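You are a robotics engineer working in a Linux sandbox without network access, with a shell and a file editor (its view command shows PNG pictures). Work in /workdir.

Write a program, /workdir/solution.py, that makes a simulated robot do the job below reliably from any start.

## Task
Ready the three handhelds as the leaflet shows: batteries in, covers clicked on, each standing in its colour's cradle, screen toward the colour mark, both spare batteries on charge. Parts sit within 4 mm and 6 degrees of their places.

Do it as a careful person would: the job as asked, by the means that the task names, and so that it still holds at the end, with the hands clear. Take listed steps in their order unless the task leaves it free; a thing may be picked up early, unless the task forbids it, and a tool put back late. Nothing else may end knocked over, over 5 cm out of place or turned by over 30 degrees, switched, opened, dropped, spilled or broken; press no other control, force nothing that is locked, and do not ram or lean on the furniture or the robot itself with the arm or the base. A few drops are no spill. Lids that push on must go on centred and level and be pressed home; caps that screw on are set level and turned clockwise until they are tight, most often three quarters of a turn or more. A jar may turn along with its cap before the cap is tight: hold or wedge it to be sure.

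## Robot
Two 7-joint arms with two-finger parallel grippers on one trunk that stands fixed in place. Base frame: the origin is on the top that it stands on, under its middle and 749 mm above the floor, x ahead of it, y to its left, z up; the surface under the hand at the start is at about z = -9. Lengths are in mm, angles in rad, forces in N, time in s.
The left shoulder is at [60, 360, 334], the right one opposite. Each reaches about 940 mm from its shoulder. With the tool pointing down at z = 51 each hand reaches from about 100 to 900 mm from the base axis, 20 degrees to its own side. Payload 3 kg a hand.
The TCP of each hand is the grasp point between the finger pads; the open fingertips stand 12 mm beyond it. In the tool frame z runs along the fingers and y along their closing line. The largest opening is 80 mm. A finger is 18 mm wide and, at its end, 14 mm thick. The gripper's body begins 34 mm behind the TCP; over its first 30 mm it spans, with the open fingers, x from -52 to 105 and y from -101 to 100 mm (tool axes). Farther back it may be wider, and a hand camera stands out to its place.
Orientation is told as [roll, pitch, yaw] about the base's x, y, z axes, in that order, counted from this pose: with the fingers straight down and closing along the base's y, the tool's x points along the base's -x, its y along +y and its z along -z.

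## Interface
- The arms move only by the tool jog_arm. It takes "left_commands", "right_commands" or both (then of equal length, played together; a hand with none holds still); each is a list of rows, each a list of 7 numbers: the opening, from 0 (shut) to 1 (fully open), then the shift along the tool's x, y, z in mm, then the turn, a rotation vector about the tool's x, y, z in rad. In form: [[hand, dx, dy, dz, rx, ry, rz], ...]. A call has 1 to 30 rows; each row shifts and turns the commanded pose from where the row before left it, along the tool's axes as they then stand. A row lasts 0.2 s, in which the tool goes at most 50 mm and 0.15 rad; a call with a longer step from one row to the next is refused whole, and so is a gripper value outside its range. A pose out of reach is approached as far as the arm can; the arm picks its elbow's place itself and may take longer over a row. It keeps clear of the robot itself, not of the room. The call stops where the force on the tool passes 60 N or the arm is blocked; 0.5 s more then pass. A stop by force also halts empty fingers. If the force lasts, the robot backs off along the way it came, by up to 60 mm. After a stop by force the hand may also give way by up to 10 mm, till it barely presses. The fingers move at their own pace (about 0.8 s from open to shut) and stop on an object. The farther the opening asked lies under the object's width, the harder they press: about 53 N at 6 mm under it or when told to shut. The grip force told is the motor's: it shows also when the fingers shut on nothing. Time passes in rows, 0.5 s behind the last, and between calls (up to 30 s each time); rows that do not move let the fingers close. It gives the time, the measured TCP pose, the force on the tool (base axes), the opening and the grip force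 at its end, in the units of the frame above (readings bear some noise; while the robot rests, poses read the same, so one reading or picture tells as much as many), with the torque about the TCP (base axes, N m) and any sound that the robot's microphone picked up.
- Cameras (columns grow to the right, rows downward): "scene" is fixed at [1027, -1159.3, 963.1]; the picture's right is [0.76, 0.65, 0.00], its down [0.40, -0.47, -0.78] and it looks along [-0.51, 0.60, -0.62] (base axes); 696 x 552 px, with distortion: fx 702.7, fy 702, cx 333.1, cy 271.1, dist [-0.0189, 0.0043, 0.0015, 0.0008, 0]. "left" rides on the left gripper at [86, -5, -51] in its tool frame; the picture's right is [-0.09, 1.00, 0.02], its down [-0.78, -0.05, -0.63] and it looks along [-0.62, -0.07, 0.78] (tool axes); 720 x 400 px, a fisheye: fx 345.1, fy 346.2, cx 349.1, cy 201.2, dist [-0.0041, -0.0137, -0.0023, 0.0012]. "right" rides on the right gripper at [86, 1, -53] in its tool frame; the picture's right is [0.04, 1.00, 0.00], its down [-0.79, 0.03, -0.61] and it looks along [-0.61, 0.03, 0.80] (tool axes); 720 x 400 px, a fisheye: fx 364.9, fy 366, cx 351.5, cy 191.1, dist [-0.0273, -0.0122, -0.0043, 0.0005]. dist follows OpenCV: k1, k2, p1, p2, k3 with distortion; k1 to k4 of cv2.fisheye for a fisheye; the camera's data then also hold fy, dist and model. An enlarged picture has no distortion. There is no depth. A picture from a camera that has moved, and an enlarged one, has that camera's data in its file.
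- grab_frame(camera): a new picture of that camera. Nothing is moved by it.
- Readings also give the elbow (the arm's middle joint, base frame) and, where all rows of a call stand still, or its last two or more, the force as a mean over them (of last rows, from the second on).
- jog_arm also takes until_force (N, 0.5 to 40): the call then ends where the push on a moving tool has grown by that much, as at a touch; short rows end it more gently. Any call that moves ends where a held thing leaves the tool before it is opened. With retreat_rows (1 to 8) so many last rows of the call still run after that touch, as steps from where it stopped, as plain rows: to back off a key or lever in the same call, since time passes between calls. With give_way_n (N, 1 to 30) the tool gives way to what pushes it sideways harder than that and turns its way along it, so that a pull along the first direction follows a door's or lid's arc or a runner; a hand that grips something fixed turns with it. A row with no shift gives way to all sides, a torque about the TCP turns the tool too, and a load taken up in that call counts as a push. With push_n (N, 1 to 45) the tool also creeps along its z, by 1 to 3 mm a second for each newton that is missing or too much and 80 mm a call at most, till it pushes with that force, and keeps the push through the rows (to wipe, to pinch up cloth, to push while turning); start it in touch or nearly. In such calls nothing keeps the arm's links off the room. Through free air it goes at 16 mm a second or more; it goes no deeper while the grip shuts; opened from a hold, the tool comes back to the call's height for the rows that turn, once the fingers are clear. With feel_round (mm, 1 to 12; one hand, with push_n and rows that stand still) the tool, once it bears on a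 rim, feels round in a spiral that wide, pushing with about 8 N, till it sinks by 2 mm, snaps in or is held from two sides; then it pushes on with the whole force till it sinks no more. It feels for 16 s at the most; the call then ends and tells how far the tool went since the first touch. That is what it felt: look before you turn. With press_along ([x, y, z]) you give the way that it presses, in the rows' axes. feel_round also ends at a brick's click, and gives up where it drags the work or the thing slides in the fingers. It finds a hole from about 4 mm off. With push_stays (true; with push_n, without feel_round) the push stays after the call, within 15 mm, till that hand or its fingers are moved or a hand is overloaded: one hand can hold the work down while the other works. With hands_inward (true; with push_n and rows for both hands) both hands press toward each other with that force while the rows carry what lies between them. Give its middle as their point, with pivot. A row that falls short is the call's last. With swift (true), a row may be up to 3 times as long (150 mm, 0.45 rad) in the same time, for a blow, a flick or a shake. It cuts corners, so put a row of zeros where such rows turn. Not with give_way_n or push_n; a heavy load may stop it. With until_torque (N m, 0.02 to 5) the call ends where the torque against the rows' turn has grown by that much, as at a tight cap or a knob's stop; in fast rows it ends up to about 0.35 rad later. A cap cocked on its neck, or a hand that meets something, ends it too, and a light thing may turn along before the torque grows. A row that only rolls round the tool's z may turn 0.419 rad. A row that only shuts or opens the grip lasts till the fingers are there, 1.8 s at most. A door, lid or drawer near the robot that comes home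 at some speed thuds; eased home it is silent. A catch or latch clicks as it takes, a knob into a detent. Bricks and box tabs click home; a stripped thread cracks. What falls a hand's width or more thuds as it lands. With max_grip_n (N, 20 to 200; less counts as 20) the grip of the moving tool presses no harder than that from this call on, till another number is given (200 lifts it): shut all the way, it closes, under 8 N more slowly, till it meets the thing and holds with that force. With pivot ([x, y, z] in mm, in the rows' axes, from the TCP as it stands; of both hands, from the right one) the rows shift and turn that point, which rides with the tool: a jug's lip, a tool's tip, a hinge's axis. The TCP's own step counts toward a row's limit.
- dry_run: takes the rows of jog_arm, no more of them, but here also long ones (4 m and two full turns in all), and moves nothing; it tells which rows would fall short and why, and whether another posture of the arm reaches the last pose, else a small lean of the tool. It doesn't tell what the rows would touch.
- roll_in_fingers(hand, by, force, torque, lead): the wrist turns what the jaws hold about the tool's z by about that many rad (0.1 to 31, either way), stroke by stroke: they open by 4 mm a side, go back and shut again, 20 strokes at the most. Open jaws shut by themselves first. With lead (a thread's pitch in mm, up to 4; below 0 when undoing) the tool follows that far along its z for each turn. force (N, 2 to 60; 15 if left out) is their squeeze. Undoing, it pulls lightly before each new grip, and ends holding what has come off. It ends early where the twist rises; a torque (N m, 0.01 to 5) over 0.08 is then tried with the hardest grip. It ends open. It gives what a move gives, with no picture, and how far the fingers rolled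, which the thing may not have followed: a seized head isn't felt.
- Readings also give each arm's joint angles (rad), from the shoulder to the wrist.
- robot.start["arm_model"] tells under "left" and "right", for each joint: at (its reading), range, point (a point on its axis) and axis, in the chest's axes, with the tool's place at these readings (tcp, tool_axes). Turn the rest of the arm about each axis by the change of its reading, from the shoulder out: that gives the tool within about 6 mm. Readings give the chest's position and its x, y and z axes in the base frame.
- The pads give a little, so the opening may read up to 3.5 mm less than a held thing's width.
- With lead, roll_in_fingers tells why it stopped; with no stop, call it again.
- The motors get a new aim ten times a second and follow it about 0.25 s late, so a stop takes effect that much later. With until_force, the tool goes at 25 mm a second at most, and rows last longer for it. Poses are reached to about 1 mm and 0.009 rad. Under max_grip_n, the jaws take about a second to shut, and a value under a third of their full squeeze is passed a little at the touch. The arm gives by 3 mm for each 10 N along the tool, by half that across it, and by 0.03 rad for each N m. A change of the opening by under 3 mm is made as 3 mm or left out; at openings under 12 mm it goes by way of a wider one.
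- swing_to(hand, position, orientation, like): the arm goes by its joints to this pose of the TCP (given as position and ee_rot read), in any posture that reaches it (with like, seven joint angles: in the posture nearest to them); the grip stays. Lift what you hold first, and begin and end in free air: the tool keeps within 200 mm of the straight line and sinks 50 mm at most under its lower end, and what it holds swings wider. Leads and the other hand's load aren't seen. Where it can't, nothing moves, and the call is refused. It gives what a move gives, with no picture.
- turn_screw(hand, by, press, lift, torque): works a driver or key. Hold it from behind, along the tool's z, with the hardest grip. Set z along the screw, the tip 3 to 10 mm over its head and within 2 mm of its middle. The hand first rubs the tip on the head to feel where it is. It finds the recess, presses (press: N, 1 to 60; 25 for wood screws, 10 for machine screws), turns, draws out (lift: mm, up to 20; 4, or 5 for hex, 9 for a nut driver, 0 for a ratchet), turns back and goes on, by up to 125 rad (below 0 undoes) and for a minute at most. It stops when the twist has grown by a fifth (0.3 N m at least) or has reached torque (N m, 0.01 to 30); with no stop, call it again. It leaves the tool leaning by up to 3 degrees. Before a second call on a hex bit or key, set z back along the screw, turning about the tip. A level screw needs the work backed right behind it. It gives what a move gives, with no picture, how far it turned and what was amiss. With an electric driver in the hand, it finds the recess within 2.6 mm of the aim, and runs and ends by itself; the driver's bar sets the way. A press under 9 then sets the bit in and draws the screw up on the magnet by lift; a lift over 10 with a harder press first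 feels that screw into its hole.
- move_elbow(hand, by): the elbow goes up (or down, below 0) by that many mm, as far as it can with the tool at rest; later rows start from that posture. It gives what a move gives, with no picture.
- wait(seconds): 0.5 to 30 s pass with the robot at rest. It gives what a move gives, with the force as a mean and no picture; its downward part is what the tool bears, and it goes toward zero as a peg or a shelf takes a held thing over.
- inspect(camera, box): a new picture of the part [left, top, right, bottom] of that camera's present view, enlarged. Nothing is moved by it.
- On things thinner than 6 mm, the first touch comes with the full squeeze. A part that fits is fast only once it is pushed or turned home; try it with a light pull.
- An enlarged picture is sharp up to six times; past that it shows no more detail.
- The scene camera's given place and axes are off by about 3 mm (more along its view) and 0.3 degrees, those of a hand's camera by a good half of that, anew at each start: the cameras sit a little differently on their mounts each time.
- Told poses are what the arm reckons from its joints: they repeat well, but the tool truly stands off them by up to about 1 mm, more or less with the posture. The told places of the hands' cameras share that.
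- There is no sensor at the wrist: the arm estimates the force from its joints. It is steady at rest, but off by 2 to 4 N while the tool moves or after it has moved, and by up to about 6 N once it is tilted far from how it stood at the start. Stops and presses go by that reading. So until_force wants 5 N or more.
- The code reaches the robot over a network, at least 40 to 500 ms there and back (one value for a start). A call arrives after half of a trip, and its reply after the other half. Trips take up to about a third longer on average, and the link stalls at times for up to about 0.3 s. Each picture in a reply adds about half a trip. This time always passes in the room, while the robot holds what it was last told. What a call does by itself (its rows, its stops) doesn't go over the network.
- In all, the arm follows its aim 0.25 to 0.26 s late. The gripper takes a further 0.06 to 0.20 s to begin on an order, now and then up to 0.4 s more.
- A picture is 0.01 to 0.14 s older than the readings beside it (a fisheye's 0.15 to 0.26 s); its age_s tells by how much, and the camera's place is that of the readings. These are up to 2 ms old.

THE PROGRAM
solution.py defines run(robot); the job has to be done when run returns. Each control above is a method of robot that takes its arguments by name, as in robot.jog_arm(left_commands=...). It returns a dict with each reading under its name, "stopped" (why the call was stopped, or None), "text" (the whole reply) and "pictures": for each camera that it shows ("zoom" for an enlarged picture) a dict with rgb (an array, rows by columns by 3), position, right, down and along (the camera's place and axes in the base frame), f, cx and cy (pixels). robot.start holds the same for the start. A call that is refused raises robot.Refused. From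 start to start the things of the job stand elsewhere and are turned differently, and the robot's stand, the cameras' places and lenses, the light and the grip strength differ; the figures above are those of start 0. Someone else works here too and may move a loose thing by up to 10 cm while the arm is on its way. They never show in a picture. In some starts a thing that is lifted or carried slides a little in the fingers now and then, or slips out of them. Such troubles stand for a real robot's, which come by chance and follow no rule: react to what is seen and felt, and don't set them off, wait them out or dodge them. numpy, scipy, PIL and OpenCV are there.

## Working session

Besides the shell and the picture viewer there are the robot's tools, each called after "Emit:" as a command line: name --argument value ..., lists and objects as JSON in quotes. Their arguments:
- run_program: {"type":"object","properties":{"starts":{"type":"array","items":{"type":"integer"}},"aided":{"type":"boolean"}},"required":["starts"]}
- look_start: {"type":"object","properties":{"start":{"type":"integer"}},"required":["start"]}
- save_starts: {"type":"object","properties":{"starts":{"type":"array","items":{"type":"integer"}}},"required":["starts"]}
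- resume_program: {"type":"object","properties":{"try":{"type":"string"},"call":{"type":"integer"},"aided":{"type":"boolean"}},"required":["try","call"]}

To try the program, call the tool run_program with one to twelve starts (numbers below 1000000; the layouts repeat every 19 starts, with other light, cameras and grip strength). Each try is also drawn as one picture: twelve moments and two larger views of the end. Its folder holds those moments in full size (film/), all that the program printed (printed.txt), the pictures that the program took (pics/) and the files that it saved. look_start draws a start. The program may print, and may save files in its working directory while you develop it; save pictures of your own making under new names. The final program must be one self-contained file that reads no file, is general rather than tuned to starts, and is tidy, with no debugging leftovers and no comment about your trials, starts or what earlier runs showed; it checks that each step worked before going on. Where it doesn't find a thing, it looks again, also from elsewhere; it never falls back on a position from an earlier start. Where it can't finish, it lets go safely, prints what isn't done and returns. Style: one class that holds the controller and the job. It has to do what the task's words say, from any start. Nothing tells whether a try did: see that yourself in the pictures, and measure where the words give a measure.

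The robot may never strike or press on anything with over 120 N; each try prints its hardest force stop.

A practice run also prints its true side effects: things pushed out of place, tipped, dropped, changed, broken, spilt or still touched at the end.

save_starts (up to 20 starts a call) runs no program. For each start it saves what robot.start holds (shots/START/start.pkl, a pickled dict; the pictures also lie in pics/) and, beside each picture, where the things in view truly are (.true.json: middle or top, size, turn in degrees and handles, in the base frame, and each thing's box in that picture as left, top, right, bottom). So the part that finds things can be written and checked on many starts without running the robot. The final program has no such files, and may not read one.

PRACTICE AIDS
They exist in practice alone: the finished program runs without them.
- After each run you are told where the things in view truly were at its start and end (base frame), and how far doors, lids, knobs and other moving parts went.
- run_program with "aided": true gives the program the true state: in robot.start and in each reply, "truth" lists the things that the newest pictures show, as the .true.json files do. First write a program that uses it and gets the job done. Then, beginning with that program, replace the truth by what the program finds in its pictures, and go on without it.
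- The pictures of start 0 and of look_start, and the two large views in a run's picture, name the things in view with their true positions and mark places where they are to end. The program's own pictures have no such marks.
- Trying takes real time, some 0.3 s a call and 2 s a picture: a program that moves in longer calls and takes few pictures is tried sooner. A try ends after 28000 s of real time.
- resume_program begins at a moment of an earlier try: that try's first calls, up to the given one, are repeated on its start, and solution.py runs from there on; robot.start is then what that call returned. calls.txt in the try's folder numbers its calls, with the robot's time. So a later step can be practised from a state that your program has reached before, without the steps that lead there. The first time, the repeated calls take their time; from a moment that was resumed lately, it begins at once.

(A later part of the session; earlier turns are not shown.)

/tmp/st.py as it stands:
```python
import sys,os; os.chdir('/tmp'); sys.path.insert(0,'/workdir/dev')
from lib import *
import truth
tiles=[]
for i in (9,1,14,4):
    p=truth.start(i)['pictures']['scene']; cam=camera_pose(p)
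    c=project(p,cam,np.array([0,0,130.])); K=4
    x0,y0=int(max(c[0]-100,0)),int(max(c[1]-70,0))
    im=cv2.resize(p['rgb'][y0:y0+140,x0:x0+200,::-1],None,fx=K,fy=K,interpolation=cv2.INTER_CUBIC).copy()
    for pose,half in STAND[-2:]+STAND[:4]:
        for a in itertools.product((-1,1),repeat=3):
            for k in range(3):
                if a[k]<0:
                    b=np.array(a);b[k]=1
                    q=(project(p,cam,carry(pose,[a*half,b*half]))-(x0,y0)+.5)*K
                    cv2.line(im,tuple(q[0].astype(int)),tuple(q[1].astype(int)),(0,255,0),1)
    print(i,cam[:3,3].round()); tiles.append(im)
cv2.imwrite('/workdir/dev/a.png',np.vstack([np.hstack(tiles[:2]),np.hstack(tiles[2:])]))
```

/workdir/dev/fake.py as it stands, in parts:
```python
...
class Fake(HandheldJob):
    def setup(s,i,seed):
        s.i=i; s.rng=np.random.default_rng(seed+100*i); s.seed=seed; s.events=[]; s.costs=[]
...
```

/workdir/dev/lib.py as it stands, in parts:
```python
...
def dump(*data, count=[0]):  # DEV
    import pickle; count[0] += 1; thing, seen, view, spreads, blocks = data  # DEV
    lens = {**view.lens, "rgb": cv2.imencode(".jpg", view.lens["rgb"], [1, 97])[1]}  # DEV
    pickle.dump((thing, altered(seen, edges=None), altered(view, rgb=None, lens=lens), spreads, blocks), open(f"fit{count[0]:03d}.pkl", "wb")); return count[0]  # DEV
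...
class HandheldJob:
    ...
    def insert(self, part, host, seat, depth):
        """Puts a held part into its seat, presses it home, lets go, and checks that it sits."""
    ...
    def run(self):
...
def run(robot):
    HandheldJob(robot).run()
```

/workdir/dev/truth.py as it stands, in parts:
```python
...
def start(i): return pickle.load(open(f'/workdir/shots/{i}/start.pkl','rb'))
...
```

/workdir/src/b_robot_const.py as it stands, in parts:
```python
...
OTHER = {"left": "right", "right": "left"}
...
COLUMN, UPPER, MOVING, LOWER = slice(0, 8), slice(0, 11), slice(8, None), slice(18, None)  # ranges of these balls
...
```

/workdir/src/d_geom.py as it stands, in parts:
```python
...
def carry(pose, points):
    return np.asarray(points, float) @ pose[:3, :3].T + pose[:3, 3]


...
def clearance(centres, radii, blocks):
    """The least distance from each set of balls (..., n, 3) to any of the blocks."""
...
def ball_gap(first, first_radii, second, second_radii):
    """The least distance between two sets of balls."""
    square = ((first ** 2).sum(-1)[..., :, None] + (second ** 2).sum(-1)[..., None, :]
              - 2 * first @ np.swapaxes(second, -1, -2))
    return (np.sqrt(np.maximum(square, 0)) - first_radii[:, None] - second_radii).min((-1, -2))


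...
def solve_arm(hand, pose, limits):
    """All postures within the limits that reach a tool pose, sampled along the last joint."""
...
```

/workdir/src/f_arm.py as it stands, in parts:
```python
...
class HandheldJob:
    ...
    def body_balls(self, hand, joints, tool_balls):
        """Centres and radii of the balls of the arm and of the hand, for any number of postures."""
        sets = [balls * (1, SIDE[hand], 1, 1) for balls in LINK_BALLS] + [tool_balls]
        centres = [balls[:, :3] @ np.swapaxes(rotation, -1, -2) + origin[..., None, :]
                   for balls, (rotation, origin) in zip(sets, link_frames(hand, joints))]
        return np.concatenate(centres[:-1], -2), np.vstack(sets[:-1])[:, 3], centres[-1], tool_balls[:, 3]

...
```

```bash
cd /workdir && cat src/g_look.py
```

```text
    # ------------------------------------------------------------ looking

    def view(self, camera, points=None):
        """A new picture; with points, an enlarged one of the square around them."""
        lens = self.lenses[camera]
        if points is None:
            picture = self.robot.grab_frame(camera=camera)["pictures"][camera]
        else:
            size = np.array(lens["rgb"].shape[1::-1])
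            pose = self.tool(camera) @ self.mount[camera] if camera in SIDE else camera_pose(lens)
            pixels = project(lens, pose, points)
            pixels = np.clip(pixels[(pixels > -1e3).all(1)] if pixels.max() > 0 else [size / 2], 0, size)
            side = int(np.clip(np.ptp(pixels, axis=0).max() + 50, 120, size.min()))
            corner = np.clip((pixels.min(0) + pixels.max(0) - side) / 2, 0, size - side).astype(int)
            picture = self.robot.inspect(camera=camera, box=np.r_[corner, corner + side].tolist())["pictures"]["zoom"]
        return new_view(picture, camera_pose(picture) @ self.mount_error[camera], self.robot_blocks())

    def start_view(self, camera):
        return new_view(self.lenses[camera], camera_pose(self.lenses[camera]) @ self.mount_error[camera])

    def robot_blocks(self):
        """The robot and what it holds, as blocks that hide things from the cameras."""
        blocks = list(STAND)
        for hand in SIDE:
            tool, half = self.tool(hand), self.reading[hand + "_opening"] / 2
            centres, radii, _, _ = self.body_balls(hand, self.joints(hand), FINGER_BALLS)
            blocks += [(frame(centre), np.full(3, 0.85 * radius)) for centre, radius in zip(centres, radii)]
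            blocks.append(block(tool, (-22, -102, -100), (22, 102, -33)))
            for finger in (tool, tool @ frame(rotation=turn(2, np.pi))):
                blocks += [block(finger, (-10, half - 3, -7), (10, half + 16, 11)),
                           block(finger, (-11, half + 4, -34), (11, half + 28, -4))]
        return blocks

    def screens(self, thing, *ignored):
        """The other things as blocks that may hide a thing. A cover doesn't show against the dark plates either."""
        loads = [hull_of(part, 2) for part in self.parts if part.hand and part is not thing]
        plates = [(pose, half + (2, 2, 14)) for pose, half in PLATES if thing.kind == "cover"]
        return self.hulls(thing, *ignored) + loads + plates

    def look_at(self, point, distance, hands=tuple(SIDE), yaws=(0, 1.57, -1.57), tilts=(0.5, 0.1)):
        """Takes a hand's camera to a place from which it sees the point. Returns that hand."""
        options, blocks = [], self.obstacles()
        for hand, yaw, tilt in itertools.product(hands, yaws, tilts):
            rotation = self.dock.pose[:3, :3] @ turn(2, yaw) @ turn(1, tilt) @ DOWN
            pose = frame(point - rotation @ carry(self.mount[hand], (0, -0.08 * distance, distance)), rotation)
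            cost = self.reach_cost(hand, [pose], self.tool_balls(hand, FULL_OPENING, self.held(hand)), blocks, 30)
            options.append((cost + np.dot(gap(pose, self.tool(hand)), (0.001, 0.3)) - tilt, hand, pose))
        cost, hand, pose = min(options, key=lambda option: option[0])
        if not np.isfinite(cost):
            raise Setback("no hand can look there")
        self.go(hand, [pose], blocks)
        self.call("wait", seconds=0.8)
        return hand

    def get_bearings(self):
        """Finds the dock, and from it the table's height, the things' size and the limits of the room."""
        for hand in SIDE:
            self.glide(hand, raised(self.aim[hand], max(420 - self.aim[hand][2, 3], 1)))
        self.find_dock()
        pose = self.dock.pose
        self.walls = [block(pose, (330, -2e3, -100), (900, 2e3, 2e3)),
                      *(block(pose, (-900, near, -100), (900, far, 340)) for near, far in ((-2e3, -850), (850, 2e3)))]
        self.leaflet = [block(pose @ frame((45, 0, 0), turn(1, 0.55)), (0, -450, 0), (150, 450, 380))]  # until measured
        for hand in SIDE:
            room = clearance(link_frames(hand, FOLDED)[-1][1][:, None], 0, self.walls)
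            self.parking[hand] = FOLDED[np.minimum(room, 160).argmax()]
        for hand in sorted(SIDE, key=lambda hand: -SIDE[hand] * middle_of(self.dock)[1]):
            self.look_at((pose[0, 3] - 170, pose[1, 3] - 250 * SIDE[hand], 0), 400, [hand])
            self.calibrate(hand)
        self.measure_dock()
        self.measure_leaflet()

    def find_dock(self):
        def views():
            yield from map(self.start_view, self.lenses)
            for hand in SIDE:
                yield self.view(hand)
                self.park(hand)
                yield self.view(hand)
                yield self.view("scene")

        for view in views():
            for pose in spot(self.dock, view, frame((0, 0, self.table)), (400, 0), 700, 2):
                dock = fit(altered(self.dock, pose=pose), [view], (10, 10, 0, 0, 0, 0.1, 0.05), (10, 6, 4, 3))
                log(f"dock {dock.pose[:3, 3].round(1)} s {dock.scale:.3f} sup {dock.support:.2f} cov {dock.coverage:.2f}")  # DEV
                if dock.support > 0.5 and dock.coverage > 0.6:
                    self.dock.pose, self.dock.scale, self.dock.found = dock.pose, dock.scale, True
                    return
        raise Setback("the dock is nowhere to be seen")

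    def calibrate(self, hand):
        """Corrects the place of a hand's camera by where it sees the open fingertips."""
        views = [new_view(picture, self.mount[hand]) for picture in (self.lenses[hand], self.view(hand).lens)]
        guesses = [new_thing("fingertips", pose=frame((x, 0, z))) for z in (0, -4, 4) for x in (0, -2.5, 2.5)]
        tips = max((fit(guess, [view], (4, 4, 4, 0, 0, 0, 0), (5, 3, 1.5, 0.7)) for view in views for guess in guesses),
                   key=lambda tips: tips.support * tips.coverage)
        log(f"tips {hand} {tips.pose[:3, 3].round(2)} sup {tips.support:.2f} cov {tips.coverage:.2f}")  # DEV
        if tips.support > 0.7 and tips.coverage > 0.35:
            self.mount_error[hand] = inverse(self.mount[hand]) @ inverse(tips.pose) @ self.mount[hand]
            self.mount[hand] = self.mount[hand] @ self.mount_error[hand]

    def measure_dock(self):
        views, hands, overviews = [], tuple(SIDE), [self.view("scene", points_of(self.dock, self.dock.pose))]
        for y in (-165, 45):
            hands = [self.look_at(carry(self.dock.pose, (0, y, DOCK_TOP)), 210, hands, (0,), (0.3,))]
            views.append(self.view(hands[0], points_of(self.dock, self.dock.pose)))
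        dock = fit(self.dock, views, (10, 10, 8, 0, 0, 0.03, 0.03), (14, 10, 6, 4, 2, 1, 0.7))
        log(f"dock {dock.pose[:3, 3].round(1)} s {dock.scale:.4f} sup {dock.support:.2f} cov {dock.coverage:.2f}")  # DEV
        if dock.support < 0.6:
            raise Setback("the dock doesn't look as expected")
        self.dock.pose, self.dock.scale, self.table = dock.pose, dock.scale, dock.pose[2, 3]
        view = self.view("scene", points_of(dock, dock.pose))
        overviews += [view, self.start_view("scene")]
        seen = max((fit(dock, [overview], (15, 15, 10, 0, 0, 0.01, 0), (20, 14, 10, 6, 4, 2)) for overview in overviews),
                   key=lambda seen: seen.support * seen.coverage)
        log(f"scene off {(seen.pose - dock.pose)[:3, 3].round(1)} sup {seen.support:.2f} cov {seen.coverage:.2f}")  # DEV
        if seen.support > 0.6 and seen.coverage > 0.4:
            self.mount_error["scene"] = inverse(camera_pose(view.lens)) @ dock.pose @ inverse(seen.pose) @ view.camera
        low, high = bounds(dock)
        self.walls.append(block(dock.pose, (-12, low[1] - 20, 0), (12, high[1] + 20, 8)))  # its screw lugs

    def measure_leaflet(self):
        """Finds the plane and the extent of the leaflet's print from two pictures taken side by side."""
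        dock = self.dock.pose
        nominal = dock @ frame((130, 600, 0), turn(1, -0.96) @ turn(2, -np.pi / 2))
        for y in (-50, -200, 100):
            hand = self.look_at(carry(dock, (200, y, 130)), 470, yaws=(0,), tilts=(0.0, -0.2, 0.2))
            views = [self.view(hand)]
            self.glide(hand, self.aim[hand] @ frame((0, -40 * SIDE[hand], 0)), rest=5)
            points = stereo_points(views + [self.view(hand)], nominal, (1200, 520))
            local = carry(inverse(dock), points)
            points = points[(local[:, 0] > 50) & (local[:, 0] < 450) & (local[:, 2] > 25) & (local[:, 2] < 380)]
            if len(points) < 60:
                continue
            triples = self.random.choice(points, (200, 3))
            normals = unit(np.cross(triples[:, 1] - triples[:, 0], triples[:, 2] - triples[:, 0]))
            near = np.abs(np.einsum("tpi,ti->tp", points - triples[:, :1], normals)) < 6
            points = points[near[(near.sum(1) * np.abs(normals).max(1).round(3).astype(bool)).argmax()]]
            points = points[(np.linalg.norm(points[:, None] - points, axis=2) < 50).sum(1) > 3]
            if len(points) < 50:
                continue
            normal = np.linalg.svd(points - points.mean(0), full_matrices=False)[2][2]
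            normal *= np.sign(normal[2])
            along = unit(np.cross((0, 0, 1), normal))
            sheet = frame(points.mean(0), np.c_[along, np.cross(normal, along), normal])
            local = carry(inverse(sheet), points)
            low, high = local.min(0) - 30, local.max(0) + 30
            self.leaflet = [block(sheet, (low[0], -500, -200), (high[0], high[1], 3))]
            log("leaflet", len(points), normal.round(2), carry(sheet, [(x, v, 0) for v in ((self.table - sheet[2, 3]) / sheet[2, 1], high[1]) for x in (low[0], high[0])]).round().tolist())  # DEV
            return

    def search(self, view, middle, radius):
        """Looks for the missing parts in a view, within a square of the table."""
        for name in dict.fromkeys(part.name for part in self.parts if not part.found):
            missing = [part for part in self.parts if part.name == name and not part.found]
            model, fits = missing[0], []
            for pose in spot(model, view, frame((0, 0, self.table)), middle, radius, 2 * len(missing) + 4):
                if self.room_around(model, pose) > -9:
                    fits.append(fit(altered(model, pose=pose), [view], ON_TABLE, (8, 5, 3, 2), self.screens(model)))
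            for seen in sorted(fits, key=lambda seen: -seen.support * seen.coverage):
                log(f"  spot {name} {middle_of(seen).round()} sup {seen.support:.2f} cov {seen.coverage:.2f}") if seen.support > 0.45 and self.room_around(model, seen.pose) > -4 else None  # DEV
                sure = seen.support > 0.7 and seen.support ** 2 * seen.coverage > 0.38
                if missing and sure and self.room_around(model, seen.pose) > -5:
                    part = missing.pop(0)
                    part.pose, part.found, part.host = seen.pose, True, None

    def room_around(self, part, pose):
        """How far a part at a pose on the table would stay from everything else."""
        points = points_of(part, pose, 12)
        points[:, 2] = self.table + 11
        return clearance(points, 0, self.obstacles(part)[1:] + [(pose, half + (0, 0, 20)) for pose, half in self.hulls(part)])

    def find_missing(self):
        """Looks over the table until all parts are found: first where they were, then widely, then closely."""
        places = [(middle_of(part), 330) for part in self.parts if not part.found and part.pose is not None]
        places += [(carry(self.dock.pose, (-140, y, 0)), 470) for y in (-60, -420, 300)]
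        places += [(carry(self.dock.pose, (x, y, 0)), 330) for y in range(-650, 560, 240) for x in (-340, -130, 80)]
        for (middle, distance), camera in itertools.product(places, ("scene", "hand")):
            if all(part.found for part in self.parts):
                return
            middle, radius = np.array((*middle[:2], self.table)), 0.6 * distance
            with suppress(Setback):
                if camera == "hand":
                    camera = self.look_at(middle, distance, [hand for hand in SIDE if not self.held(OTHER[hand])])
                log("search", camera, middle.round())  # DEV
                self.search(self.view(camera, circle(middle, radius)), middle, radius + 60)
        self.parts = [part for part in self.parts if part.found]  # the job goes on without the others

    def measure(self, thing, view, spreads=SEEN_CLOSELY, ignored=()):
        """Updates the pose of a thing from a close view. Returns whether it is there."""
        blocks = self.screens(thing, *ignored)
        for reaches in ((5, 3, 1.5, 0.8), (14, 10, 6, 3, 1.5, 0.8)):
            seen = fit(thing, [view], spreads, reaches, blocks)
            change = inverse(thing.pose) @ seen.pose; log(f"  see {thing.name} d {change[:3, 3].round(2)} r {(1000 * rotvec(change[:3, :3])).round()} sup {seen.support:.2f} cov {seen.coverage:.2f} [{dump(thing, seen, view, spreads, blocks)}]")  # DEV
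            if seen.support > 0.7 and seen.coverage > 0.1:
                thing.pose = seen.pose
                return True
        return False

    def measure_load(self, part, view):
        """Updates how a part sits in the fingers. Returns whether it was seen there."""
        part.pose = self.tool(part.hand) @ part.in_hand
        seen = self.measure(part, view, IN_FINGERS)
        part.in_hand = inverse(self.tool(part.hand)) @ part.pose
        return seen

    def confirm(self, part, hand):
        """Measures a part with the hand that hovers over it, and checks on its neighbours."""
        part.found = self.measure(part, self.view(hand, points_of(part, part.pose)))
        if not self.review(self.view(hand), middle_of(part), part):
            raise Setback(f"the {part.name} or a part near it has been moved")

    def review(self, view, middle, *ignored):
        """Checks that the loose parts around a point still lie where they did. Returns whether they all do."""
        for part in self.loose_parts():
            if not among(part, ignored) and np.linalg.norm((middle_of(part) - middle)[:2]) < 260:
                seen = fit(part, [view], ON_TABLE, (7, 4, 2), self.screens(part))
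                if seen.coverage > 0.7 and seen.support > 0.7:
                    part.pose = seen.pose
                elif seen.coverage > 0.5 and seen.support < 0.35:
                    log(f"  gone {part.name} sup {seen.support:.2f} cov {seen.coverage:.2f}")  # DEV
                    part.found = False
        return all(part.found for part in self.parts)
```

```bash
cd /workdir && cat src/h_plan.py src/j_job.py
```

```text
    # ------------------------------------------------------------ planning

    def reach_cost(self, hand, poses, balls, blocks, margin, lenient=False):
        """How awkward it is to take the tool through a chain of poses; infinite if it can't be done.

        A plan that is already under way is judged leniently, so that a small correction doesn't upset it.
        """
        if any(np.dot(gap(pose, bad), (1, 150)) < 45 for pose in poses for bad in self.shunned[hand]):
            return np.inf
        centres = np.array([carry(pose, balls[:, :3]) for pose in poses])
        centres = np.vstack([centres, *np.linspace(centres[:-1], centres[1:], 8)])
        room = clearance(centres, balls[:, 3], blocks[1:]).min()
        if min(room, clearance(centres, balls[:, 3], blocks[:1]).min()) < margin - lenient:
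            return np.inf
        _, costs = self.postures(hand, poses, balls, blocks, 3 if lenient else 8)
        return costs.min(initial=np.inf) + 1.5 * np.exp(-room / 4)

    def opening_for(self, part, hand, grasp):
        """The opening that keeps the fingers farthest from a part and from its neighbours."""
        width, blocks = width_of(part, grasp), self.obstacles_at(part, part.host)[1:]

        def room(opening):
            balls = self.tool_balls(hand, opening)[:2 * len(FINGER_BALLS)]
            return min((opening - width) / 2, clearance(carry(part.pose @ grasp, balls[:, :3]), balls[:, 3], blocks))

        return max((min(width + extra, FULL_OPENING) for extra in (16, 11, 7, 4)), key=room)

    def pick_cost(self, part, hand, grasp, lenient=False):
        pose, balls = part.pose @ grasp, self.tool_balls(hand, self.opening_for(part, hand, grasp))
        blocks = self.obstacles_at(part, part.host) + blocks_of(part)
        return self.reach_cost(hand, [raised(pose, HOVER), pose], balls, blocks, 1, lenient)

    def put_cost(self, part, hand, grasp, host, seat, lenient=False):
        """The cost of putting a part in a seat of a host; with no host, at a pose on the table."""
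        pose = (host.pose @ seat if host else seat) @ grasp
        balls = self.tool_balls(hand, width_of(part, grasp) + 6)
        return self.reach_cost(hand, [raised(pose, HOVER), raised(pose, 3 * (host is self.dock))], balls,
                               self.obstacles_at(part, host), 0.3, lenient)

    def ways_into(self, order, load=None):
        """The ways to fill an order with the load or else with any part, as cost, hand, grasp and seat."""
        ways = []
        for hand, grasp in [(load.hand, inverse(load.in_hand))] if load else itertools.product(SIDE, order.grasps):
            costs = [self.put_cost(load or order.parts[0], hand, grasp, order.host, seat) for seat in order.seats]
            if np.isfinite(min(costs)):
                ways.append((min(costs), hand, grasp, order.seats[np.argmin(costs)]))
        return ways

    def choose(self, orders):
        """The easiest way to fill one of the orders, as order, seat, part, hand and grasp; or None."""
        load, picks, best, least = self.held(*SIDE), {}, None, np.inf
        for order in orders:
            begun = [part for part in self.loose_parts() if part.host and gap(part.pose, order.host.pose @ order.seats[0])[0] < 25]
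            parts = [part for part in ([load] if load else self.loose_parts()) if among(part, begun or order.parts)]
            for (cost, hand, grasp, seat), part in itertools.product(self.ways_into(order, load) if parts else [], parts):
                key = id(part), hand, grasp.tobytes()
                if key not in picks:
                    picks[key] = 0 if load else self.pick_cost(part, hand, grasp)
                cost += picks[key] + np.dot(gap(part.pose, order.host.pose @ seat), (0.001, 0.1))
                if cost < least:
                    best, least = (order, seat, part, hand, grasp), cost
        log(f"choose cost {least:.2f}", best and (best[0].name, best[3], middle_of(best[2]).round()))  # DEV
        return best

    def make_room(self, orders):
        """Lays down a part that can't go in as it is held, moves one that lies badly, or else one that is in the way."""
        load, needed, blocked = self.held(*SIDE), [], []
        for order in orders:
            reachable = self.ways_into(order)
            needed += order.parts if reachable else [order.host]
            blocked += [] if reachable else [(order.host.pose @ order.seats[0])[:3, 3]]
        needed = [part for part in self.loose_parts() if among(part, needed)]
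        blocked += [middle_of(part) for part in needed]
        if self.relocate([load] if load else needed, [step for step in self.steps if step]):
            return
        if not load and any(self.push_out(part) for part in needed):
            return
        nearness = [(min((distance for distance in np.linalg.norm(middle_of(part) - blocked, axis=1) if distance > 1),
                         default=np.inf), part) for part in self.loose_parts() if blocked]
        neighbours = [part for distance, part in sorted(nearness, key=lambda pair: pair[0]) if distance < 180]
        if not any(self.relocate([part], avoided=blocked) for part in ([load] if load else neighbours)):
            self.self_gap = max(self.self_gap - 4, SELF_GAP - 8)
            for part in needed:
                part.found = part.host is not None
            raise Setback("no hand gets at the parts")

    def push_out(self, part):
        """Pushes a part that no hand can grasp toward more room. Returns whether it could."""
        fixtures, middle = self.obstacles(*self.loose_parts())[1:], carry(self.dock.pose, (-150, -60, 0))

        def ease(shift):
            place = middle_of(part) + shift
            return (min(clearance(place[None], 0, fixtures), 170) - 0.2 * np.linalg.norm(place - middle)
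                    + 2 * min(self.room_around(part, frame(shift) @ part.pose), 45))

        plans = []
        for way, distance in itertools.product(circle(0, 1, 4), (50, 90, 130)):
            shift = distance * part.pose[:3, :3] @ way
            gain = ease(shift) - ease(0)
            if gain > 15 and all(self.room_around(part, frame(share * shift) @ part.pose) > 16 * share - 8
                                 for share in np.linspace(0.2, 1, 6)):
                for hand, push in itertools.product(SIDE, pushes_along(part, way)):
                    poses = [raised(part.pose @ push, HOVER), part.pose @ push, frame(shift) @ part.pose @ push]
                    cost = self.reach_cost(hand, poses, self.tool_balls(hand, 0), self.obstacles(part), 1.5)
                    plans.append((cost - gain / 40, hand, push, shift))
        cost, *plan = min(plans, key=lambda plan: plan[0], default=[np.inf])
        if np.isfinite(cost):
            self.push(part, *plan)
        return np.isfinite(cost)

    def prospect(self, part, orders):
        """A function that tells how hard it is to go on with one of the orders from wherever a part lies."""
        takes = {(hand, grasp.tobytes()): (cost, hand, grasp) for order in orders if among(part, order.parts)
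                 for cost, hand, grasp, _ in self.ways_into(order)}.values()
        fills = [order for order in orders if order.host is part]

        def cost():
            costs = [cost + self.pick_cost(part, hand, grasp) for cost, hand, grasp in takes]
            costs += [way[0] for order in fills for way in self.ways_into(order)]
            return min(costs, default=np.inf if fills else 0)

        return cost

    def free_spots(self, part, avoided):
        """Poses on the bare table before the dock, away from the avoided points, the roomy and near ones first."""
        spots, blocks = [], self.obstacles(part)[1:] + [(frame(point), np.full(3, 110)) for point in avoided]
        for x, y, yaw in itertools.product(range(-330, 30, 45), range(-480, 420, 45), np.arange(12) * np.pi / 6):
            pose = frame((*carry(self.dock.pose, (x, y, 0))[:2], self.table), turn(2, yaw))
            room = clearance(points_of(part, pose, 20), 0, blocks)
            if room > 15:
                distance, angle = gap(part.pose, pose)
                spots.append((distance / 400 + angle / 6 + 40 / room + self.random.random() / 2, pose))
        return [pose for _, pose in sorted(spots, key=lambda pair: pair[0])]

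    def moves_of(self, part, steps, avoided):
        """Ways to lay a part on a free spot that suits the first of the steps, as cost, part, hand, grasp and pose."""
        if part.hand:
            holds = [(0.0, part.hand, inverse(part.in_hand))]
        else:
            grasps = carrying_grasps(part)
            holds = [(self.pick_cost(part, hand, grasp) + 1.2 * rank / len(grasps), hand, grasp)
                     for rank, grasp in enumerate(grasps) for hand in SIDE]
            holds = sorted((hold for hold in holds if np.isfinite(hold[0])), key=lambda hold: hold[0])[:4]
        now, *later = (self.prospect(part, [order for order in orders if order.host.found]) for orders in steps)
        before, moves = dict(vars(part)), []
        for pose in self.free_spots(part, avoided)[:500] if holds else []:
            part.pose, part.hand, part.host = pose, None, None
            onward = now()
            if np.isfinite(onward):
                costs = [cost + self.put_cost(part, hand, grasp, None, pose) for cost, hand, grasp in holds]
                if np.isfinite(min(costs)):
                    onward += sum(min(cost(), 5) for cost in later) / 2 + gap(before["pose"], pose)[0] / 1000
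                    moves.append((min(costs) + onward, part, *holds[np.argmin(costs)][1:], pose))
            if len(moves) >= 20:
                break
        vars(part).update(before)
        return moves

    def relocate(self, parts, steps=([],), avoided=()):
        """Lays the one of the parts that is easiest to move on a free spot. Returns whether it could."""
        moves = [move for part in parts for move in self.moves_of(part, steps, avoided)]
        if moves:
            _, part, hand, grasp, pose = min(moves, key=lambda move: move[0])
            log(f"relocate {part.name} {hand} {part.pose[:2, 3].round()} -> {pose[:2, 3].round()} cost {_:.2f}")  # DEV
            if not part.hand:
                self.pick(part, hand, grasp)
            self.lay_down(part, pose)
        return bool(moves)
    # ------------------------------------------------------------ the job

    def list_steps(self):
        """Lists the parts, and the steps in their order. Each is a list of orders: a seat in a host, and the parts that may fill it."""
        scale = self.dock.scale
        handhelds = [new_thing("handheld", colour, scale) for colour in BODY_COLOURS]
        batteries = [new_thing("battery", scale=scale) for _ in range(5)]
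        covers = [new_thing("cover", scale=scale) for _ in range(3)]
        self.parts = handhelds + batteries + covers
        upright, half_turn = turn(1, -np.pi / 2) @ turn(0, np.pi), frame(rotation=turn(2, np.pi))

        def order(name, parts, grasps, host, seats, depth):
            return SimpleNamespace(name=name, parts=parts, grasps=grasps(parts[0]), host=host, seats=seats, depth=depth * scale)

        def lying(height):
            return frame((0, 0, height * scale))

        def standing(part, y, turned=np.eye(4)):
            foot, thickness = bounds(part)[0][0], part.shape[0][6] * scale
            return frame(np.array((0, y, DOCK_SEAT)) * scale) @ turned @ frame((-thickness / 2, 0, -foot), upright)

        self.steps = [
            [order(f"the {host.name}'s battery", batteries, level_grasps, host, [lying(BATTERY_SEAT)], 10) for host in handhelds],
            [order(f"the {host.name}'s cover", covers, level_grasps, host, [lying(COVER_SEAT), lying(COVER_SEAT) @ half_turn], 8)
             for host in handhelds],
            [order(f"the {part.name} in its cradle", [part], upright_grasps, self.dock, [standing(part, y)], 27)
             for part, y in zip(handhelds, CRADLES)],
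            [order("a spare battery", batteries, upright_grasps, self.dock,
                   [standing(batteries[0], y), standing(batteries[0], y, half_turn)], 27) for y in SLOTS]]

    def advance(self, step):
        """Fills one order of a step, or moves a part so that one can be filled."""
        self.find_missing()
        import pickle; pickle.dump(({k: v for k, v in vars(self).items() if k not in ("robot", "lenses", "reading")}, {k: v for k, v in self.reading.items() if k != "pictures"}), open(f"state{int(self.reading['clock']):04d}.pkl", "wb"))  # DEV
        orders = [order for order in step if order.host.found]
        plan = self.choose(orders)
        if not plan:
            self.make_room(orders)
            return
        order, seat, part, hand, grasp = plan
        if not part.hand:
            self.pick(part, hand, grasp)
        self.insert(part, order.host, seat, order.depth)
        step[:] = [other for other in step if other is not order]
        self.self_gap = SELF_GAP
        if order.host is self.dock:
            self.docked.append((step, order, part, seat))

    def do_steps(self):
        for step in self.steps:
            for _ in range(8 * len(step)):
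                if step:
                    self.persist(self.advance, step)
            if step:
                raise Setback("moving the parts about doesn't help")

    def check_dock(self):
        """Looks at the dock once more and reopens the orders whose parts no longer stand true. Returns whether all do."""
        view = self.view(self.look_at(carry(self.dock.pose, (0, -40, 80)), 290, yaws=(0,), tilts=(0.3, 0, 0.6)))
        self.measure(self.dock, view, FIXED)
        for step, order, part, seat in self.docked:
            seen = fit(part, [view], LEANING, (10, 6, 3, 1.5, 0.8), self.hulls(part) + [hull_of(self.dock, 1)])
            distance, angle = gap(seen.pose, self.dock.pose @ seat)
            log(f"final {part.name} {distance:.1f} {1000 * angle:.0f} sup {seen.support:.2f} cov {seen.coverage:.2f} [{dump(part, seen, view, LEANING, [])}]")  # DEV
            askew = seen.support > 0.7 and part.kind == "handheld" and (distance > 3.5 or angle > 0.045)
            if seen.coverage > 0.2 and (askew or seen.support < 0.3):
                part.pose, part.done, part.found = seen.pose, False, askew
                step.append(order)
        self.docked = [entry for entry in self.docked if entry[2].done]
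        return not any(self.steps)

    def persist(self, action, *arguments):
        """Does something, trying again after each setback until there have been too many in a row."""
        for _ in range(8):
            try:
                return action(*arguments)
            except (Setback, self.robot.Refused) as setback:
                log("SETBACK", setback)  # DEV
                reason = str(setback)
                self.recover()
        raise Setback(reason)

    def withdraw(self):
        """Sets down what a hand still holds, and takes both arms out of the way."""
        for hand in SIDE:
            with suppress(Setback):
                if self.held(hand):
                    self.relocate([self.held(hand)])
            with suppress(Setback):
                if self.held(hand):
                    self.glide(hand, raised(self.aim[hand], self.table - self.aim[hand][2, 3]), until_force=8)
                    self.release(self.held(hand))
        for hand in SIDE:
            with suppress(Setback):
                self.park(hand)

    def run(self):
        try:
            self.persist(self.get_bearings)
            self.list_steps()
            self.do_steps()
            for _ in range(2):
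                if self.persist(self.check_dock):
                    break
                self.do_steps()
        except Setback as setback:
            left = [order.name for step in self.steps for order in step] or ["the whole job"]
            print(f"Stopped, as {setback}. Not done: {', '.join(left)}.")
        self.withdraw()


def run(robot):
    HandheldJob(robot).run()
```

```bash
cd /workdir && cat src/i_handle.py; cat dev/fake.py dev/why.py dev/fk.sh dev/build.sh dev/brief.sh
```

```text
    # ------------------------------------------------------------ handling parts

    def lower(self, hand, goal, clear, tip=(0, 0, 0)):
        """Brings the tool down to clear mm over a pose. Returns the aim that puts a point of the tool exactly."""
        if self.glide(hand, raised(goal, clear + 12), raised(goal, clear + 6), rest=1, until_force=12):
            raise Setback(f"the {hand} hand met something")
        aim = frame((goal - self.tool(hand))[:3, :3] @ tip) @ goal
        if self.glide(hand, raised(aim, clear), until_force=12):
            raise Setback(f"the {hand} hand met something")
        log("    lower", (carry(self.tool(hand), tip) - carry(raised(goal, clear), tip)).round(2), (1000 * rotvec(self.tool(hand)[:3, :3] @ goal[:3, :3].T)).round())  # DEV
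        return aim

    def rise(self, hand, height=HOVER):
        """Lifts the tool straight up, gently at first, and lets it come to rest."""
        self.glide(hand, *(raised(self.aim[hand], share * height) for share in (0.05, 0.15, 0.35, 1)), rest=3)

    def check_grip(self, part):
        hand, width = part.hand, width_of(part, inverse(part.in_hand))
        part.pose = self.tool(hand) @ part.in_hand
        if self.reading[hand + "_opening"] < width - 8:
            part.hand, part.found = None, False
            raise Setback(f"the {part.name} isn't in the fingers")

    def pick(self, part, hand, grasp):
        log(f"pick {part.name} {hand} t={self.reading['clock']}")  # DEV
        self.go(hand, [raised(part.pose @ grasp, HOVER), part.pose @ grasp], self.obstacles(part))
        self.grip(hand, self.opening_for(part, hand, grasp), rest=2)
        self.confirm(part, hand)
        if not np.isfinite(self.pick_cost(part, hand, grasp, lenient=True)):
            raise Setback(f"the {part.name} can't be taken as planned")
        aim = self.lower(hand, part.pose @ grasp, bounds(part)[1][2])
        self.glide(hand, aim, step=3, until_force=10)
        if (self.tool(hand) - part.pose @ grasp)[2, 3] > 2.5:
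            raise Setback(f"the fingers don't get down beside the {part.name}")
        opening = self.grip(hand, 0)
        log(f"    grip {opening} of {width_of(part, grasp):.1f}", (inverse(part.pose @ grasp) @ self.tool(hand))[:3, 3].round(2), self.force(hand))  # DEV
        if not -5 < opening - width_of(part, grasp) < 2:
            part.found = False
            raise Setback(f"the fingers missed the {part.name}")
        part.host, part.hand, part.in_hand = None, hand, inverse(self.tool(hand)) @ part.pose
        self.rise(hand)
        self.check_grip(part)

    def release(self, part):
        hand, part.hand = part.hand, None
        part.pose = self.tool(hand) @ part.in_hand
        self.grip(hand, self.reading[hand + "_opening"] + 7)
        self.rise(hand)

    def lay_down(self, part, pose):
        hand = part.hand
        goal = pose @ inverse(part.in_hand)
        self.go(hand, [raised(goal, HOVER), goal], self.obstacles())
        self.call("wait", seconds=0.6)
        self.check_grip(part)
        seen = self.measure_load(part, self.view(hand, points_of(part, part.pose)))
        goal = pose @ inverse(part.in_hand)
        if not self.glide(hand, raised(goal, 6), until_force=10):
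            self.glide(hand, raised(goal, -1.5), step=2, until_force=8)
        self.check_grip(part)
        if seen and (self.tool(hand) - goal)[2, 3] > 5:
            self.shunned[hand].append(goal)
            raise Setback(f"something lies under the {part.name}")
        self.release(part)
        part.pose, part.found = pose, seen

    def push(self, part, hand, push, shift):
        """Shoves a part over the table with the shut fingers."""
        log(f"push {part.name} {hand} {middle_of(part).round()} by {shift.round()} t={self.reading['clock']}")  # DEV
        self.go(hand, [raised(part.pose @ push, HOVER), part.pose @ push, frame(shift) @ part.pose @ push],
                self.obstacles(part))
        self.grip(hand, FULL_OPENING, rest=2)
        self.confirm(part, hand)
        self.grip(hand, 0)
        aim = self.lower(hand, part.pose @ push, 0)
        part.pose, part.found = frame(shift) @ part.pose, False
        self.glide(hand, frame(shift) @ aim, until_force=12)
        self.glide(hand, frame(-3 * unit(shift)) @ self.aim[hand])
        self.rise(hand)
        self.grip(hand, FULL_OPENING, rest=2)
        self.search(self.view(hand), middle_of(part), 100)

    def align(self, part, host, seat):
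        """Looks at a held part and at its host in one picture. Returns the tool pose that seats it."""
        hand, goal = part.hand, host.pose @ seat @ inverse(part.in_hand)
        if part.kind == "handheld":  # the dock is out of the camera's sight unless the hand nods
            balls = self.tool_balls(hand, self.reading[hand + "_opening"], part)
            for nod, height in itertools.product((0.55, 0.45, 0.35), (45, 70)):
                sight = raised(goal, height) @ frame(rotation=turn(1, nod))
                if np.isfinite(self.reach_cost(hand, [sight], balls, self.obstacles(), 10)):
                    self.glide(hand, raised(goal, HOVER) @ frame(rotation=turn(1, nod / 2)), sight)
                    log(f"    nod {nod} {height}")  # DEV
                    break
        self.call("wait", seconds=0.8)
        self.check_grip(part)
        around = points_of(part, host.pose @ seat)
        view = self.view(hand, np.vstack([points_of(part, part.pose), 2.5 * around - 1.5 * around.mean(0)]))
        if not self.measure_load(part, view):
            self.relocate([part])
            raise Setback(f"the {part.name} has shifted in the fingers")
        if host is self.dock:
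            self.measure(host, view, FIXED)
        elif not self.measure(host, view):
            host.found = False
            raise Setback(f"the {host.name} doesn't lie as expected")
        if not np.isfinite(self.put_cost(part, hand, inverse(part.in_hand), host, seat, lenient=True)):
            raise Setback(f"the {part.name} can't go in as it is held")
        return host.pose @ seat @ inverse(part.in_hand)

    def enter(self, part, host, seat, depth):
        """Lowers a held part into its seat, whose rim is depth mm above home, till it meets resistance."""
        hand, goal = part.hand, host.pose @ seat @ inverse(part.in_hand)
        self.go(hand, [raised(goal, HOVER), goal], self.obstacles(host))
        for offset in ((0, 0), (0, 0), (1, 0), (-1, 0), (0, 1), (0, -1)):
            goal = frame(host.pose[:3, :2] @ offset) @ self.align(part, host, seat)
            points = points_of(part, goal @ part.in_hand)
            tip = carry(inverse(goal), points[points[:, 2] < points[:, 2].min() + 2].mean(0))
            self.glide(hand, raised(goal, depth + 26))
            aim = self.lower(hand, goal, depth + 3, tip)
            self.glide(hand, raised(aim, -2), step=2, until_force=9)
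            log("    in", (carry(self.tool(hand), tip) - carry(goal, tip)).round(2), self.force(hand))  # DEV
            self.check_grip(part)
            if (part.pose - host.pose @ seat)[2, 3] > 0.8 * depth:
                self.measure_load(part, self.view(hand, points_of(part, part.pose)))
            if (part.pose - host.pose @ seat)[2, 3] < 0.8 * depth:
                return
            log("JAM")  # DEV
            self.glide(hand, raised(aim, HOVER))
        self.relocate([part])
        raise Setback(f"the {part.name} catches on the rim")

    def press(self, hand, force):
        """Pushes straight down until something snaps or the force is reached, and eases off."""
        begin, touch, idle = self.aim[hand], self.tool(hand), min(self.force(hand)[2], 3)
        while not self.snapped and (begin - self.aim[hand])[2, 3] < 36:
            missing = force - np.linalg.norm(self.force(hand) - (0, 0, idle))
            step = *(0.7 * (touch - self.tool(hand))[:2, 3]), -min(missing / 4.5, 5)  # the arm gives sideways, too
            if missing < 4 or self.glide(hand, frame(step) @ self.aim[hand], step=1.5, rest=1):
                break
        log("    press", (self.tool(hand) - begin)[:3, 3].round(1), self.force(hand), self.snapped)  # DEV
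        self.glide(hand, raised(begin, (self.tool(hand) - begin)[2, 3]), step=5)

    def press_on_top(self, hand, part):
        """Presses a part home with the shut fingers."""
        hover, opening = self.aim[hand], self.opening[hand]
        touch = touch_on(part, hover[:3, :3])
        self.grip(hand, 0)
        self.lower(hand, touch, 6)
        if self.glide(hand, raised(touch, -12), step=2, until_force=9):
            self.press(hand, 53)
        self.glide(hand, raised(self.aim[hand], 30), hover)
        self.grip(hand, opening, rest=2)

    def is_home(self, hand, part, host, seat, felt):
        """Whether a new picture shows a part fully in its seat; where it can't be made out, whether it was felt to go home."""
        around = points_of(part, host.pose @ seat)
        view = self.view(hand, 2.5 * around - 1.5 * around.mean(0))
        if host is self.dock:
            seen = fit(part, [view], IN_SEAT, (5, 3, 1.5, 0.8), [hull_of(host, 1)])
        else:
            height = seat[2, 3] / host.scale
            whole = altered(host, attached=host.attached + shape_of(part.kind, z=height))
            host.found = self.measure(whole, view, ignored=(host, part))
            host.pose = whole.pose
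            model = altered(part, pose=host.pose @ frame(seat[:3, 3]), attached=shape_of(host.kind, host.colour, z=-height))
            seen = max((fit(altered(model, pose=raised(model.pose, proud)), [view], IN_SEAT, (3, 1.5, 0.8)) for proud in (0, 5)),
                       key=lambda seen: seen.support)
        error = middle_of(altered(part, pose=seen.pose)) - around.mean(0)
        log(f"  home {error.round(2)} tilt {1000 * np.linalg.norm(seen.pose[2, :3] - (host.pose @ seat)[2, :3]):.0f} sup {seen.support:.2f} cov {seen.coverage:.2f} [{dump(part, seen, view, IN_SEAT, [])}]")  # DEV
        if seen.support < 0.6:
            return felt
        part.pose = seen.pose
        return error[2] < 2 and np.linalg.norm(error) < 4

    def insert(self, part, host, seat, depth):
        """Puts a held part into its seat, presses it home, lets go, and checks that it sits."""
        log(f"insert {part.name} t={self.reading['clock']}")  # DEV
        hand, self.snapped = part.hand, False
        self.enter(part, host, seat, depth)
        self.press(hand, 12 if host is self.dock else 50)
        proud = (self.tool(hand) @ part.in_hand - host.pose @ seat)[2, 3]
        if host is not self.dock and proud < -7:
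            host.found = False
            raise Setback(f"the {host.name} is no longer under the {part.name}")
        self.release(part)
        part.host = host
        if not self.is_home(hand, part, host, seat, abs(proud) < 2.5) or (part.kind == "cover" and not self.snapped):
            self.snapped = False
            if host.found:
                self.press_on_top(hand, part)
            if not self.is_home(hand, part, host, seat, self.snapped):
                raise Setback(f"the {part.name} isn't home")
        part.done = True
        if host is not self.dock:
            host.attached = host.attached + shape_of(part.kind, z=seat[2, 3] / host.scale)
            self.parts = [other for other in self.parts if other is not part]

    def recover(self):
        """After a setback: notes a lost part, takes a low hand clear, and looks at what lies around it."""
        for hand in SIDE:
            with suppress(Setback):
                if self.held(hand):
                    self.check_grip(self.held(hand))
            with suppress(Setback):
                if not self.held(hand) and self.opening[hand] == 0:
                    self.grip(hand, self.reading[hand + "_opening"] + 12)
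                balls = self.tool_balls(hand, self.reading[hand + "_opening"], self.held(hand))
                room = clearance(carry(self.tool(hand), balls[:, :3]), balls[:, 3], self.obstacles()[:1] + self.hulls())
                if room < 35:
                    self.rise(hand)
                if room < 150:
                    middle = np.array((*self.tool(hand)[:2, 3], self.table))
                    self.review(self.view("scene", circle(middle, 260)), middle)
                    self.review(self.view(hand), middle)

"""Offline planner test: fake.py first last [move]"""
import sys,os,time,pickle; os.makedirs('/tmp/fk%d'%os.getpid(),exist_ok=True); os.chdir('/tmp/fk%d'%os.getpid()); sys.path.insert(0,'/workdir/dev')
os.environ['OMP_NUM_THREADS']=os.environ['OPENBLAS_NUM_THREADS']='1'
import lib; from lib import *
import truth
DOCKS=pickle.load(open('/workdir/dev/docks.pkl','rb'))
class Fake(HandheldJob):
    def setup(s,i,seed):
        s.i=i; s.rng=np.random.default_rng(seed+100*i); s.seed=seed; s.events=[]; s.costs=[]
    def put(s,hand,q,pose):
        s.reading[hand+'_joint angles']=list(q); s.reading[hand+'_position']=pose[:3,3].copy()
        s.reading[hand+'_ee_rot']=Rotation.from_matrix(pose[:3,:3]@DOWN).as_euler('xyz')
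    def call(s,control,**a):
        if control=='swing_to':
            q=np.array(a['like']); s.put(a['hand'],q,frame(*link_frames(a['hand'],q)[-1][::-1]))
        return {'stopped':None,'text':''}
    def glide(s,hand,*targets,**o):
        for t in targets:
            J=solve_arm(hand,t,s.limits[hand])
            if not len(J): s.shunned[hand].append(t); raise Setback('falls short')
            s.put(hand,J[np.linalg.norm(J-s.joints(hand),axis=1).argmin()],t); s.aim[hand]=t
    def grip(s,hand,opening,**o):
        s.opening[hand]=opening; s.reading[hand+'_opening']=opening or s.width; return s.reading[hand+'_opening']
    def pick(s,part,hand,grasp):
        s.width=width_of(part,grasp); s.costs.append(s.pick_cost(part,hand,grasp)); super().pick(part,hand,grasp)
    def view(s,*a): return None
    def measure(s,*a): return True
    def review(s,*a): return True
    def is_home(s,*a): return True
    def press(s,*a): pass
    def calibrate(s,*a): pass
    def recover(s):
        s.events.append('SB:'+str(sys.exc_info()[1])[-12:].replace(' ','_')); super().recover()
    def push(s,part,hand,push,shift):
        s.events.append('PUSH'+part.name[:3]); s.width=0; super().push(part,hand,push,shift); part.found=True
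    def search(s,*a): pass
    def check_dock(s):
        s.look_at(carry(s.dock.pose, (0, -40, 80)), 290, yaws=(0,), tilts=(0.3, 0, 0.6)); return True
    def lay_down(s,part,pose):
        s.events.append('r'+part.name[:3]); super().lay_down(part,pose)
    def find_dock(s):
        th=truth.things(s.i); s.table=np.median([t['foot_top_z'][0] for t in th])
        s.dock.pose=DOCKS[s.i].copy(); s.dock.found=True
        s.dock.scale=max(t['size'][1] for t in th if 'handheld' in t['name'])/155.3
    def measure_dock(s):
        for y in (-165,45): s.look_at(carry(s.dock.pose,(0,y,DOCK_TOP)),210,tuple(SIDE),(0,),(0.3,))
        low, high = bounds(s.dock); s.walls.append(block(s.dock.pose, (-12, low[1] - 20, 0), (12, high[1] + 20, 8)))
    def measure_leaflet(s):
        s.look_at(carry(s.dock.pose, (200, -50, 130)), 470, yaws=(0,), tilts=(0.0, -0.2, 0.2))
        t=[t for k in (s.i,s.i%19,s.i%19+19) for t in truth.things(k) if t['name']=='leaflet'][0]
        yaw=np.radians(t['yaw']+90); R=turn(2,yaw)
        n=R@(-0.866,0,0.5); al=unit(np.cross((0,0,1),n)); sheet=frame(np.array(t['centre'])+R@(-25,0,0),np.c_[al,np.cross(n,al),n])
        w=max(t['size'][:2])/2+20; s.leaflet=[block(sheet,(-w,-500,-200),(w,185,3))]
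    def find_missing(s):
        if s.parts[0].pose is not None:
            for p in s.parts: p.found=True
            return
        for k in (s.i,s.i%19,s.i%19+19):
            for t in truth.things(k):
                name=t['name'].replace('battery cover','cover')
                p=next((p for p in s.parts if p.name==name and not p.found),None)
                if p and all(np.linalg.norm(middle_of(o)[:2]-t['centre'][:2])>25 for o in s.parts if o.found):
                    R=turn(2,np.radians(t['yaw']+90)+(np.pi*s.rng.integers(2) if s.seed else 0)); mid=np.mean(bounds(p),0)*(1,1,0)
                    p.pose=frame(np.r_[t['centre'][:2],s.table]-R@mid,R); p.found=True
        s.parts=[p for p in s.parts if p.found]
        for p in s.rng.choice(len(s.parts),3 if s.seed else 0,replace=False):
            p=s.parts[p]
            for _ in range(30):
                q=altered(p,pose=frame(turn(2,s.rng.random()*6.3)@(s.rng.uniform(40,100),0,0))@p.pose@frame(rotation=turn(2,s.rng.normal(0,.3))))
                if s.room_around(p,q.pose)>8: p.pose=q.pose; break
if __name__=='__main__':
  seed=int(sys.argv[1])
  for i in map(int,sys.argv[2:]):
    class R: start=truth.start(i); Refused=KeyboardInterrupt
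    j=Fake(R); j.setup(i,seed); t=time.time(); j.run()
    print(i,f"{time.time()-t:.0f}s left {sum(map(len,j.steps))} maxpick {max(j.costs,default=0):.1f}",' '.join(j.events),[(p.name,middle_of(p).round()[:2].tolist()) for p in j.loose_parts()],flush=True)
from st import *
def why(j,hand,poses,balls,blocks):
    out=[]
    for pose in poses:
        c=clearance(carry(pose,balls[:,:3]),balls[:,3],blocks[1:])
        J=solve_arm(hand,pose,j.limits[hand])
        if not len(J): out.append(f'tool {c:.0f} noIK'); continue
        arm,ar,t,tr=j.body_balls(hand,J,balls)
        o=j.body_balls(OTHER[hand],j.parking[OTHER[hand]],np.array([(0,0,-50,115.)])); o=np.vstack(o[::2]),np.concatenate(o[1::2])
        T=np.array([clearance(arm[...,MOVING,:],ar[MOVING],blocks),ball_gap(arm[...,MOVING,:],ar[MOVING],*o)-3,ball_gap(t,tr,*o)-30,ball_gap(arm[...,UPPER,:],ar[UPPER],t,tr)-17,ball_gap(arm[...,COLUMN,:],ar[COLUMN],arm[...,LOWER,:],ar[LOWER])-27])
        k=T.min(0).argmax(); out.append(f'tool {c:.0f} n{len(J)} {T[:,k].round()} q{J[k].round(1)}')
    return ' | '.join(out)
#!/bin/bash
# fk.sh SEED layouts...
cd /workdir; s=$1; shift
echo "$@" | tr ' ' '\n' | xargs -P2 -n1 timeout 500 python3 dev/fake.py $s 2>&1 | grep -vE "^(Stopped|Traceback| )" | cut -c1-300
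#!/bin/bash
# build.sh [tail.py]: development build;  build.sh final: without DEV lines
cd /workdir
if [ "$1" = final ]; then cat src/[a-z]_*.py | grep -v '# DEV$' > solution.py
else cat src/[a-z]_*.py > dev/lib.py; cat dev/lib.py $1 > solution.py; fi
python3 -m py_compile solution.py
#!/bin/bash
# brief.sh RUNPREFIX: only the unusual lines of the logs
for d in /workdir/runs/$1*; do echo "== $(basename $d): inserts $(grep -c '^insert' $d/log.txt) reloc $(grep -c '^relocate' $d/log.txt) searches $(grep -c '^search' $d/log.txt)"
grep -E "SETBACK|JAM|refused|gone|t=[0-9.]* (jog|swing|wait)" $d/log.txt | grep -v "\['heard: snap'\]" | tr -s ' ' | cut -c1-${2:-150} | uniq -c | head -${3:-12}; done
```

```bash
cd /workdir && cat dev/st.py dev/sub.py && dev/build.sh && cat > dev/why.py <<'EOF'
from st import *
def why(j,hand,poses,balls,blocks):
    out=[]
    for pose in poses:
        cs=[clearance(carry(pose,balls[:,:3]),balls[:,3],[b]) for b in blocks[1:]]; c=min(cs)
        J=solve_arm(hand,pose,j.limits[hand])
        if not len(J): out.append(f'tool {c:.0f}#{np.argmin(cs)} noIK'); continue
        arm,ar,t,tr=j.body_balls(hand,J,balls); tr=np.minimum(tr+12,np.maximum(tr,28))
        o=j.body_balls(OTHER[hand],j.parking[OTHER[hand]],np.array([(0,0,-50,115.)])); o=np.vstack(o[::2]),np.concatenate(o[1::2])
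        T=np.array([clearance(arm[...,MOVING,:],ar[MOVING],blocks),ball_gap(arm[...,MOVING,:],ar[MOVING],*o)-21,ball_gap(t,tr,*o)-21,ball_gap(arm[...,UPPER,:],ar[UPPER],t,tr)-21,ball_gap(arm[...,COLUMN,:],ar[COLUMN],arm[...,LOWER,:],ar[LOWER])-21])
        k=T.min(0).argmax(); out.append(f'tool {c:.0f}#{np.argmin(cs)} n{len(J)} {T[:,k].round()}')
    return ' | '.join(out)
EOF
cat > /tmp/t11.py <<'EOF'
import sys; sys.path.insert(0,'/workdir/dev')
from fake import *
from why import why
class F(Fake):
    def make_room(s,orders):
        try: return super().make_room(orders)
        except Setback as e:
            if 'no hand' not in str(e): raise
            pickle.dump({k:v for k,v in vars(s).items() if k not in('robot',)},open('/tmp/s11.pkl','wb'))
            raise SystemExit
i=11
class R: start=truth.start(i); Refused=KeyboardInterrupt
j=F(R); j.setup(i,0); j.run()
EOF
python3 /tmp/t11.py; ls -la /tmp/s11.pkl
```

```text
import sys,os,pickle,glob; os.chdir('/tmp'); sys.path.insert(0,'/workdir/dev')
import lib; from lib import *
import truth
def load(run,n=-1,cls=None):
    f=sorted(glob.glob(f'/workdir/runs/{run}/state*.pkl'))[n] if n<40 else f'/workdir/runs/{run}/state{n:04d}.pkl'
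    v,r=pickle.load(open(f,'rb')); j=(cls or HandheldJob).__new__(cls or HandheldJob); vars(j).update(v); j.reading=r; return j
def draw(j,name='/workdir/dev/a.png',k=0.6):
    im=np.full((int(1000*k),int(1900*k),3),255,np.uint8); P=lambda p:np.c_[(950-p[:,1])*k,(850-p[:,0])*k].astype(np.int32)
    def box(b,c,fill=False):
        pts=carry(b[0],np.array(list(itertools.product((-1,1),repeat=3)))*b[1]); h=cv2.convexHull(P(pts))
        cv2.fillConvexPoly(im,h,c) if fill else cv2.polylines(im,[h],True,c)
    for b in STAND+j.walls: box(b,(150,150,150))
    for t in [j.dock]+j.parts:
        if t.pose is not None:
            for s in t.shape+t.attached:
                if s[6]>1: box(block(t.pose,*np.reshape(s[1:7],(3,2)).T*t.scale),COLOURS[s[0]][::-1],t.found)
    if name: cv2.imwrite(name,im)
    return im
if __name__=='__main__': draw(load(sys.argv[1],int(sys.argv[2]) if len(sys.argv)>2 else -1))
def sub(f,*pairs):
    s=open(f'/workdir/src/{f}.py').read()
    for a,b in zip(pairs[::2],pairs[1::2]):
        assert a in s,(f,a)
        s=s.replace(a,b)
    open(f'/workdir/src/{f}.py','w').write(s)
def cut(f,a,b,new):
    s=open(f'/workdir/src/{f}.py').read()
    i=s.index(a); k=s.index(b,i+1) if b else len(s)
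    open(f'/workdir/src/{f}.py','w').write(s[:i]+new+s[k:])
-rw-r--r-- 1 agent agent 2908933 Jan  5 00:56 /tmp/s11.pkl
```

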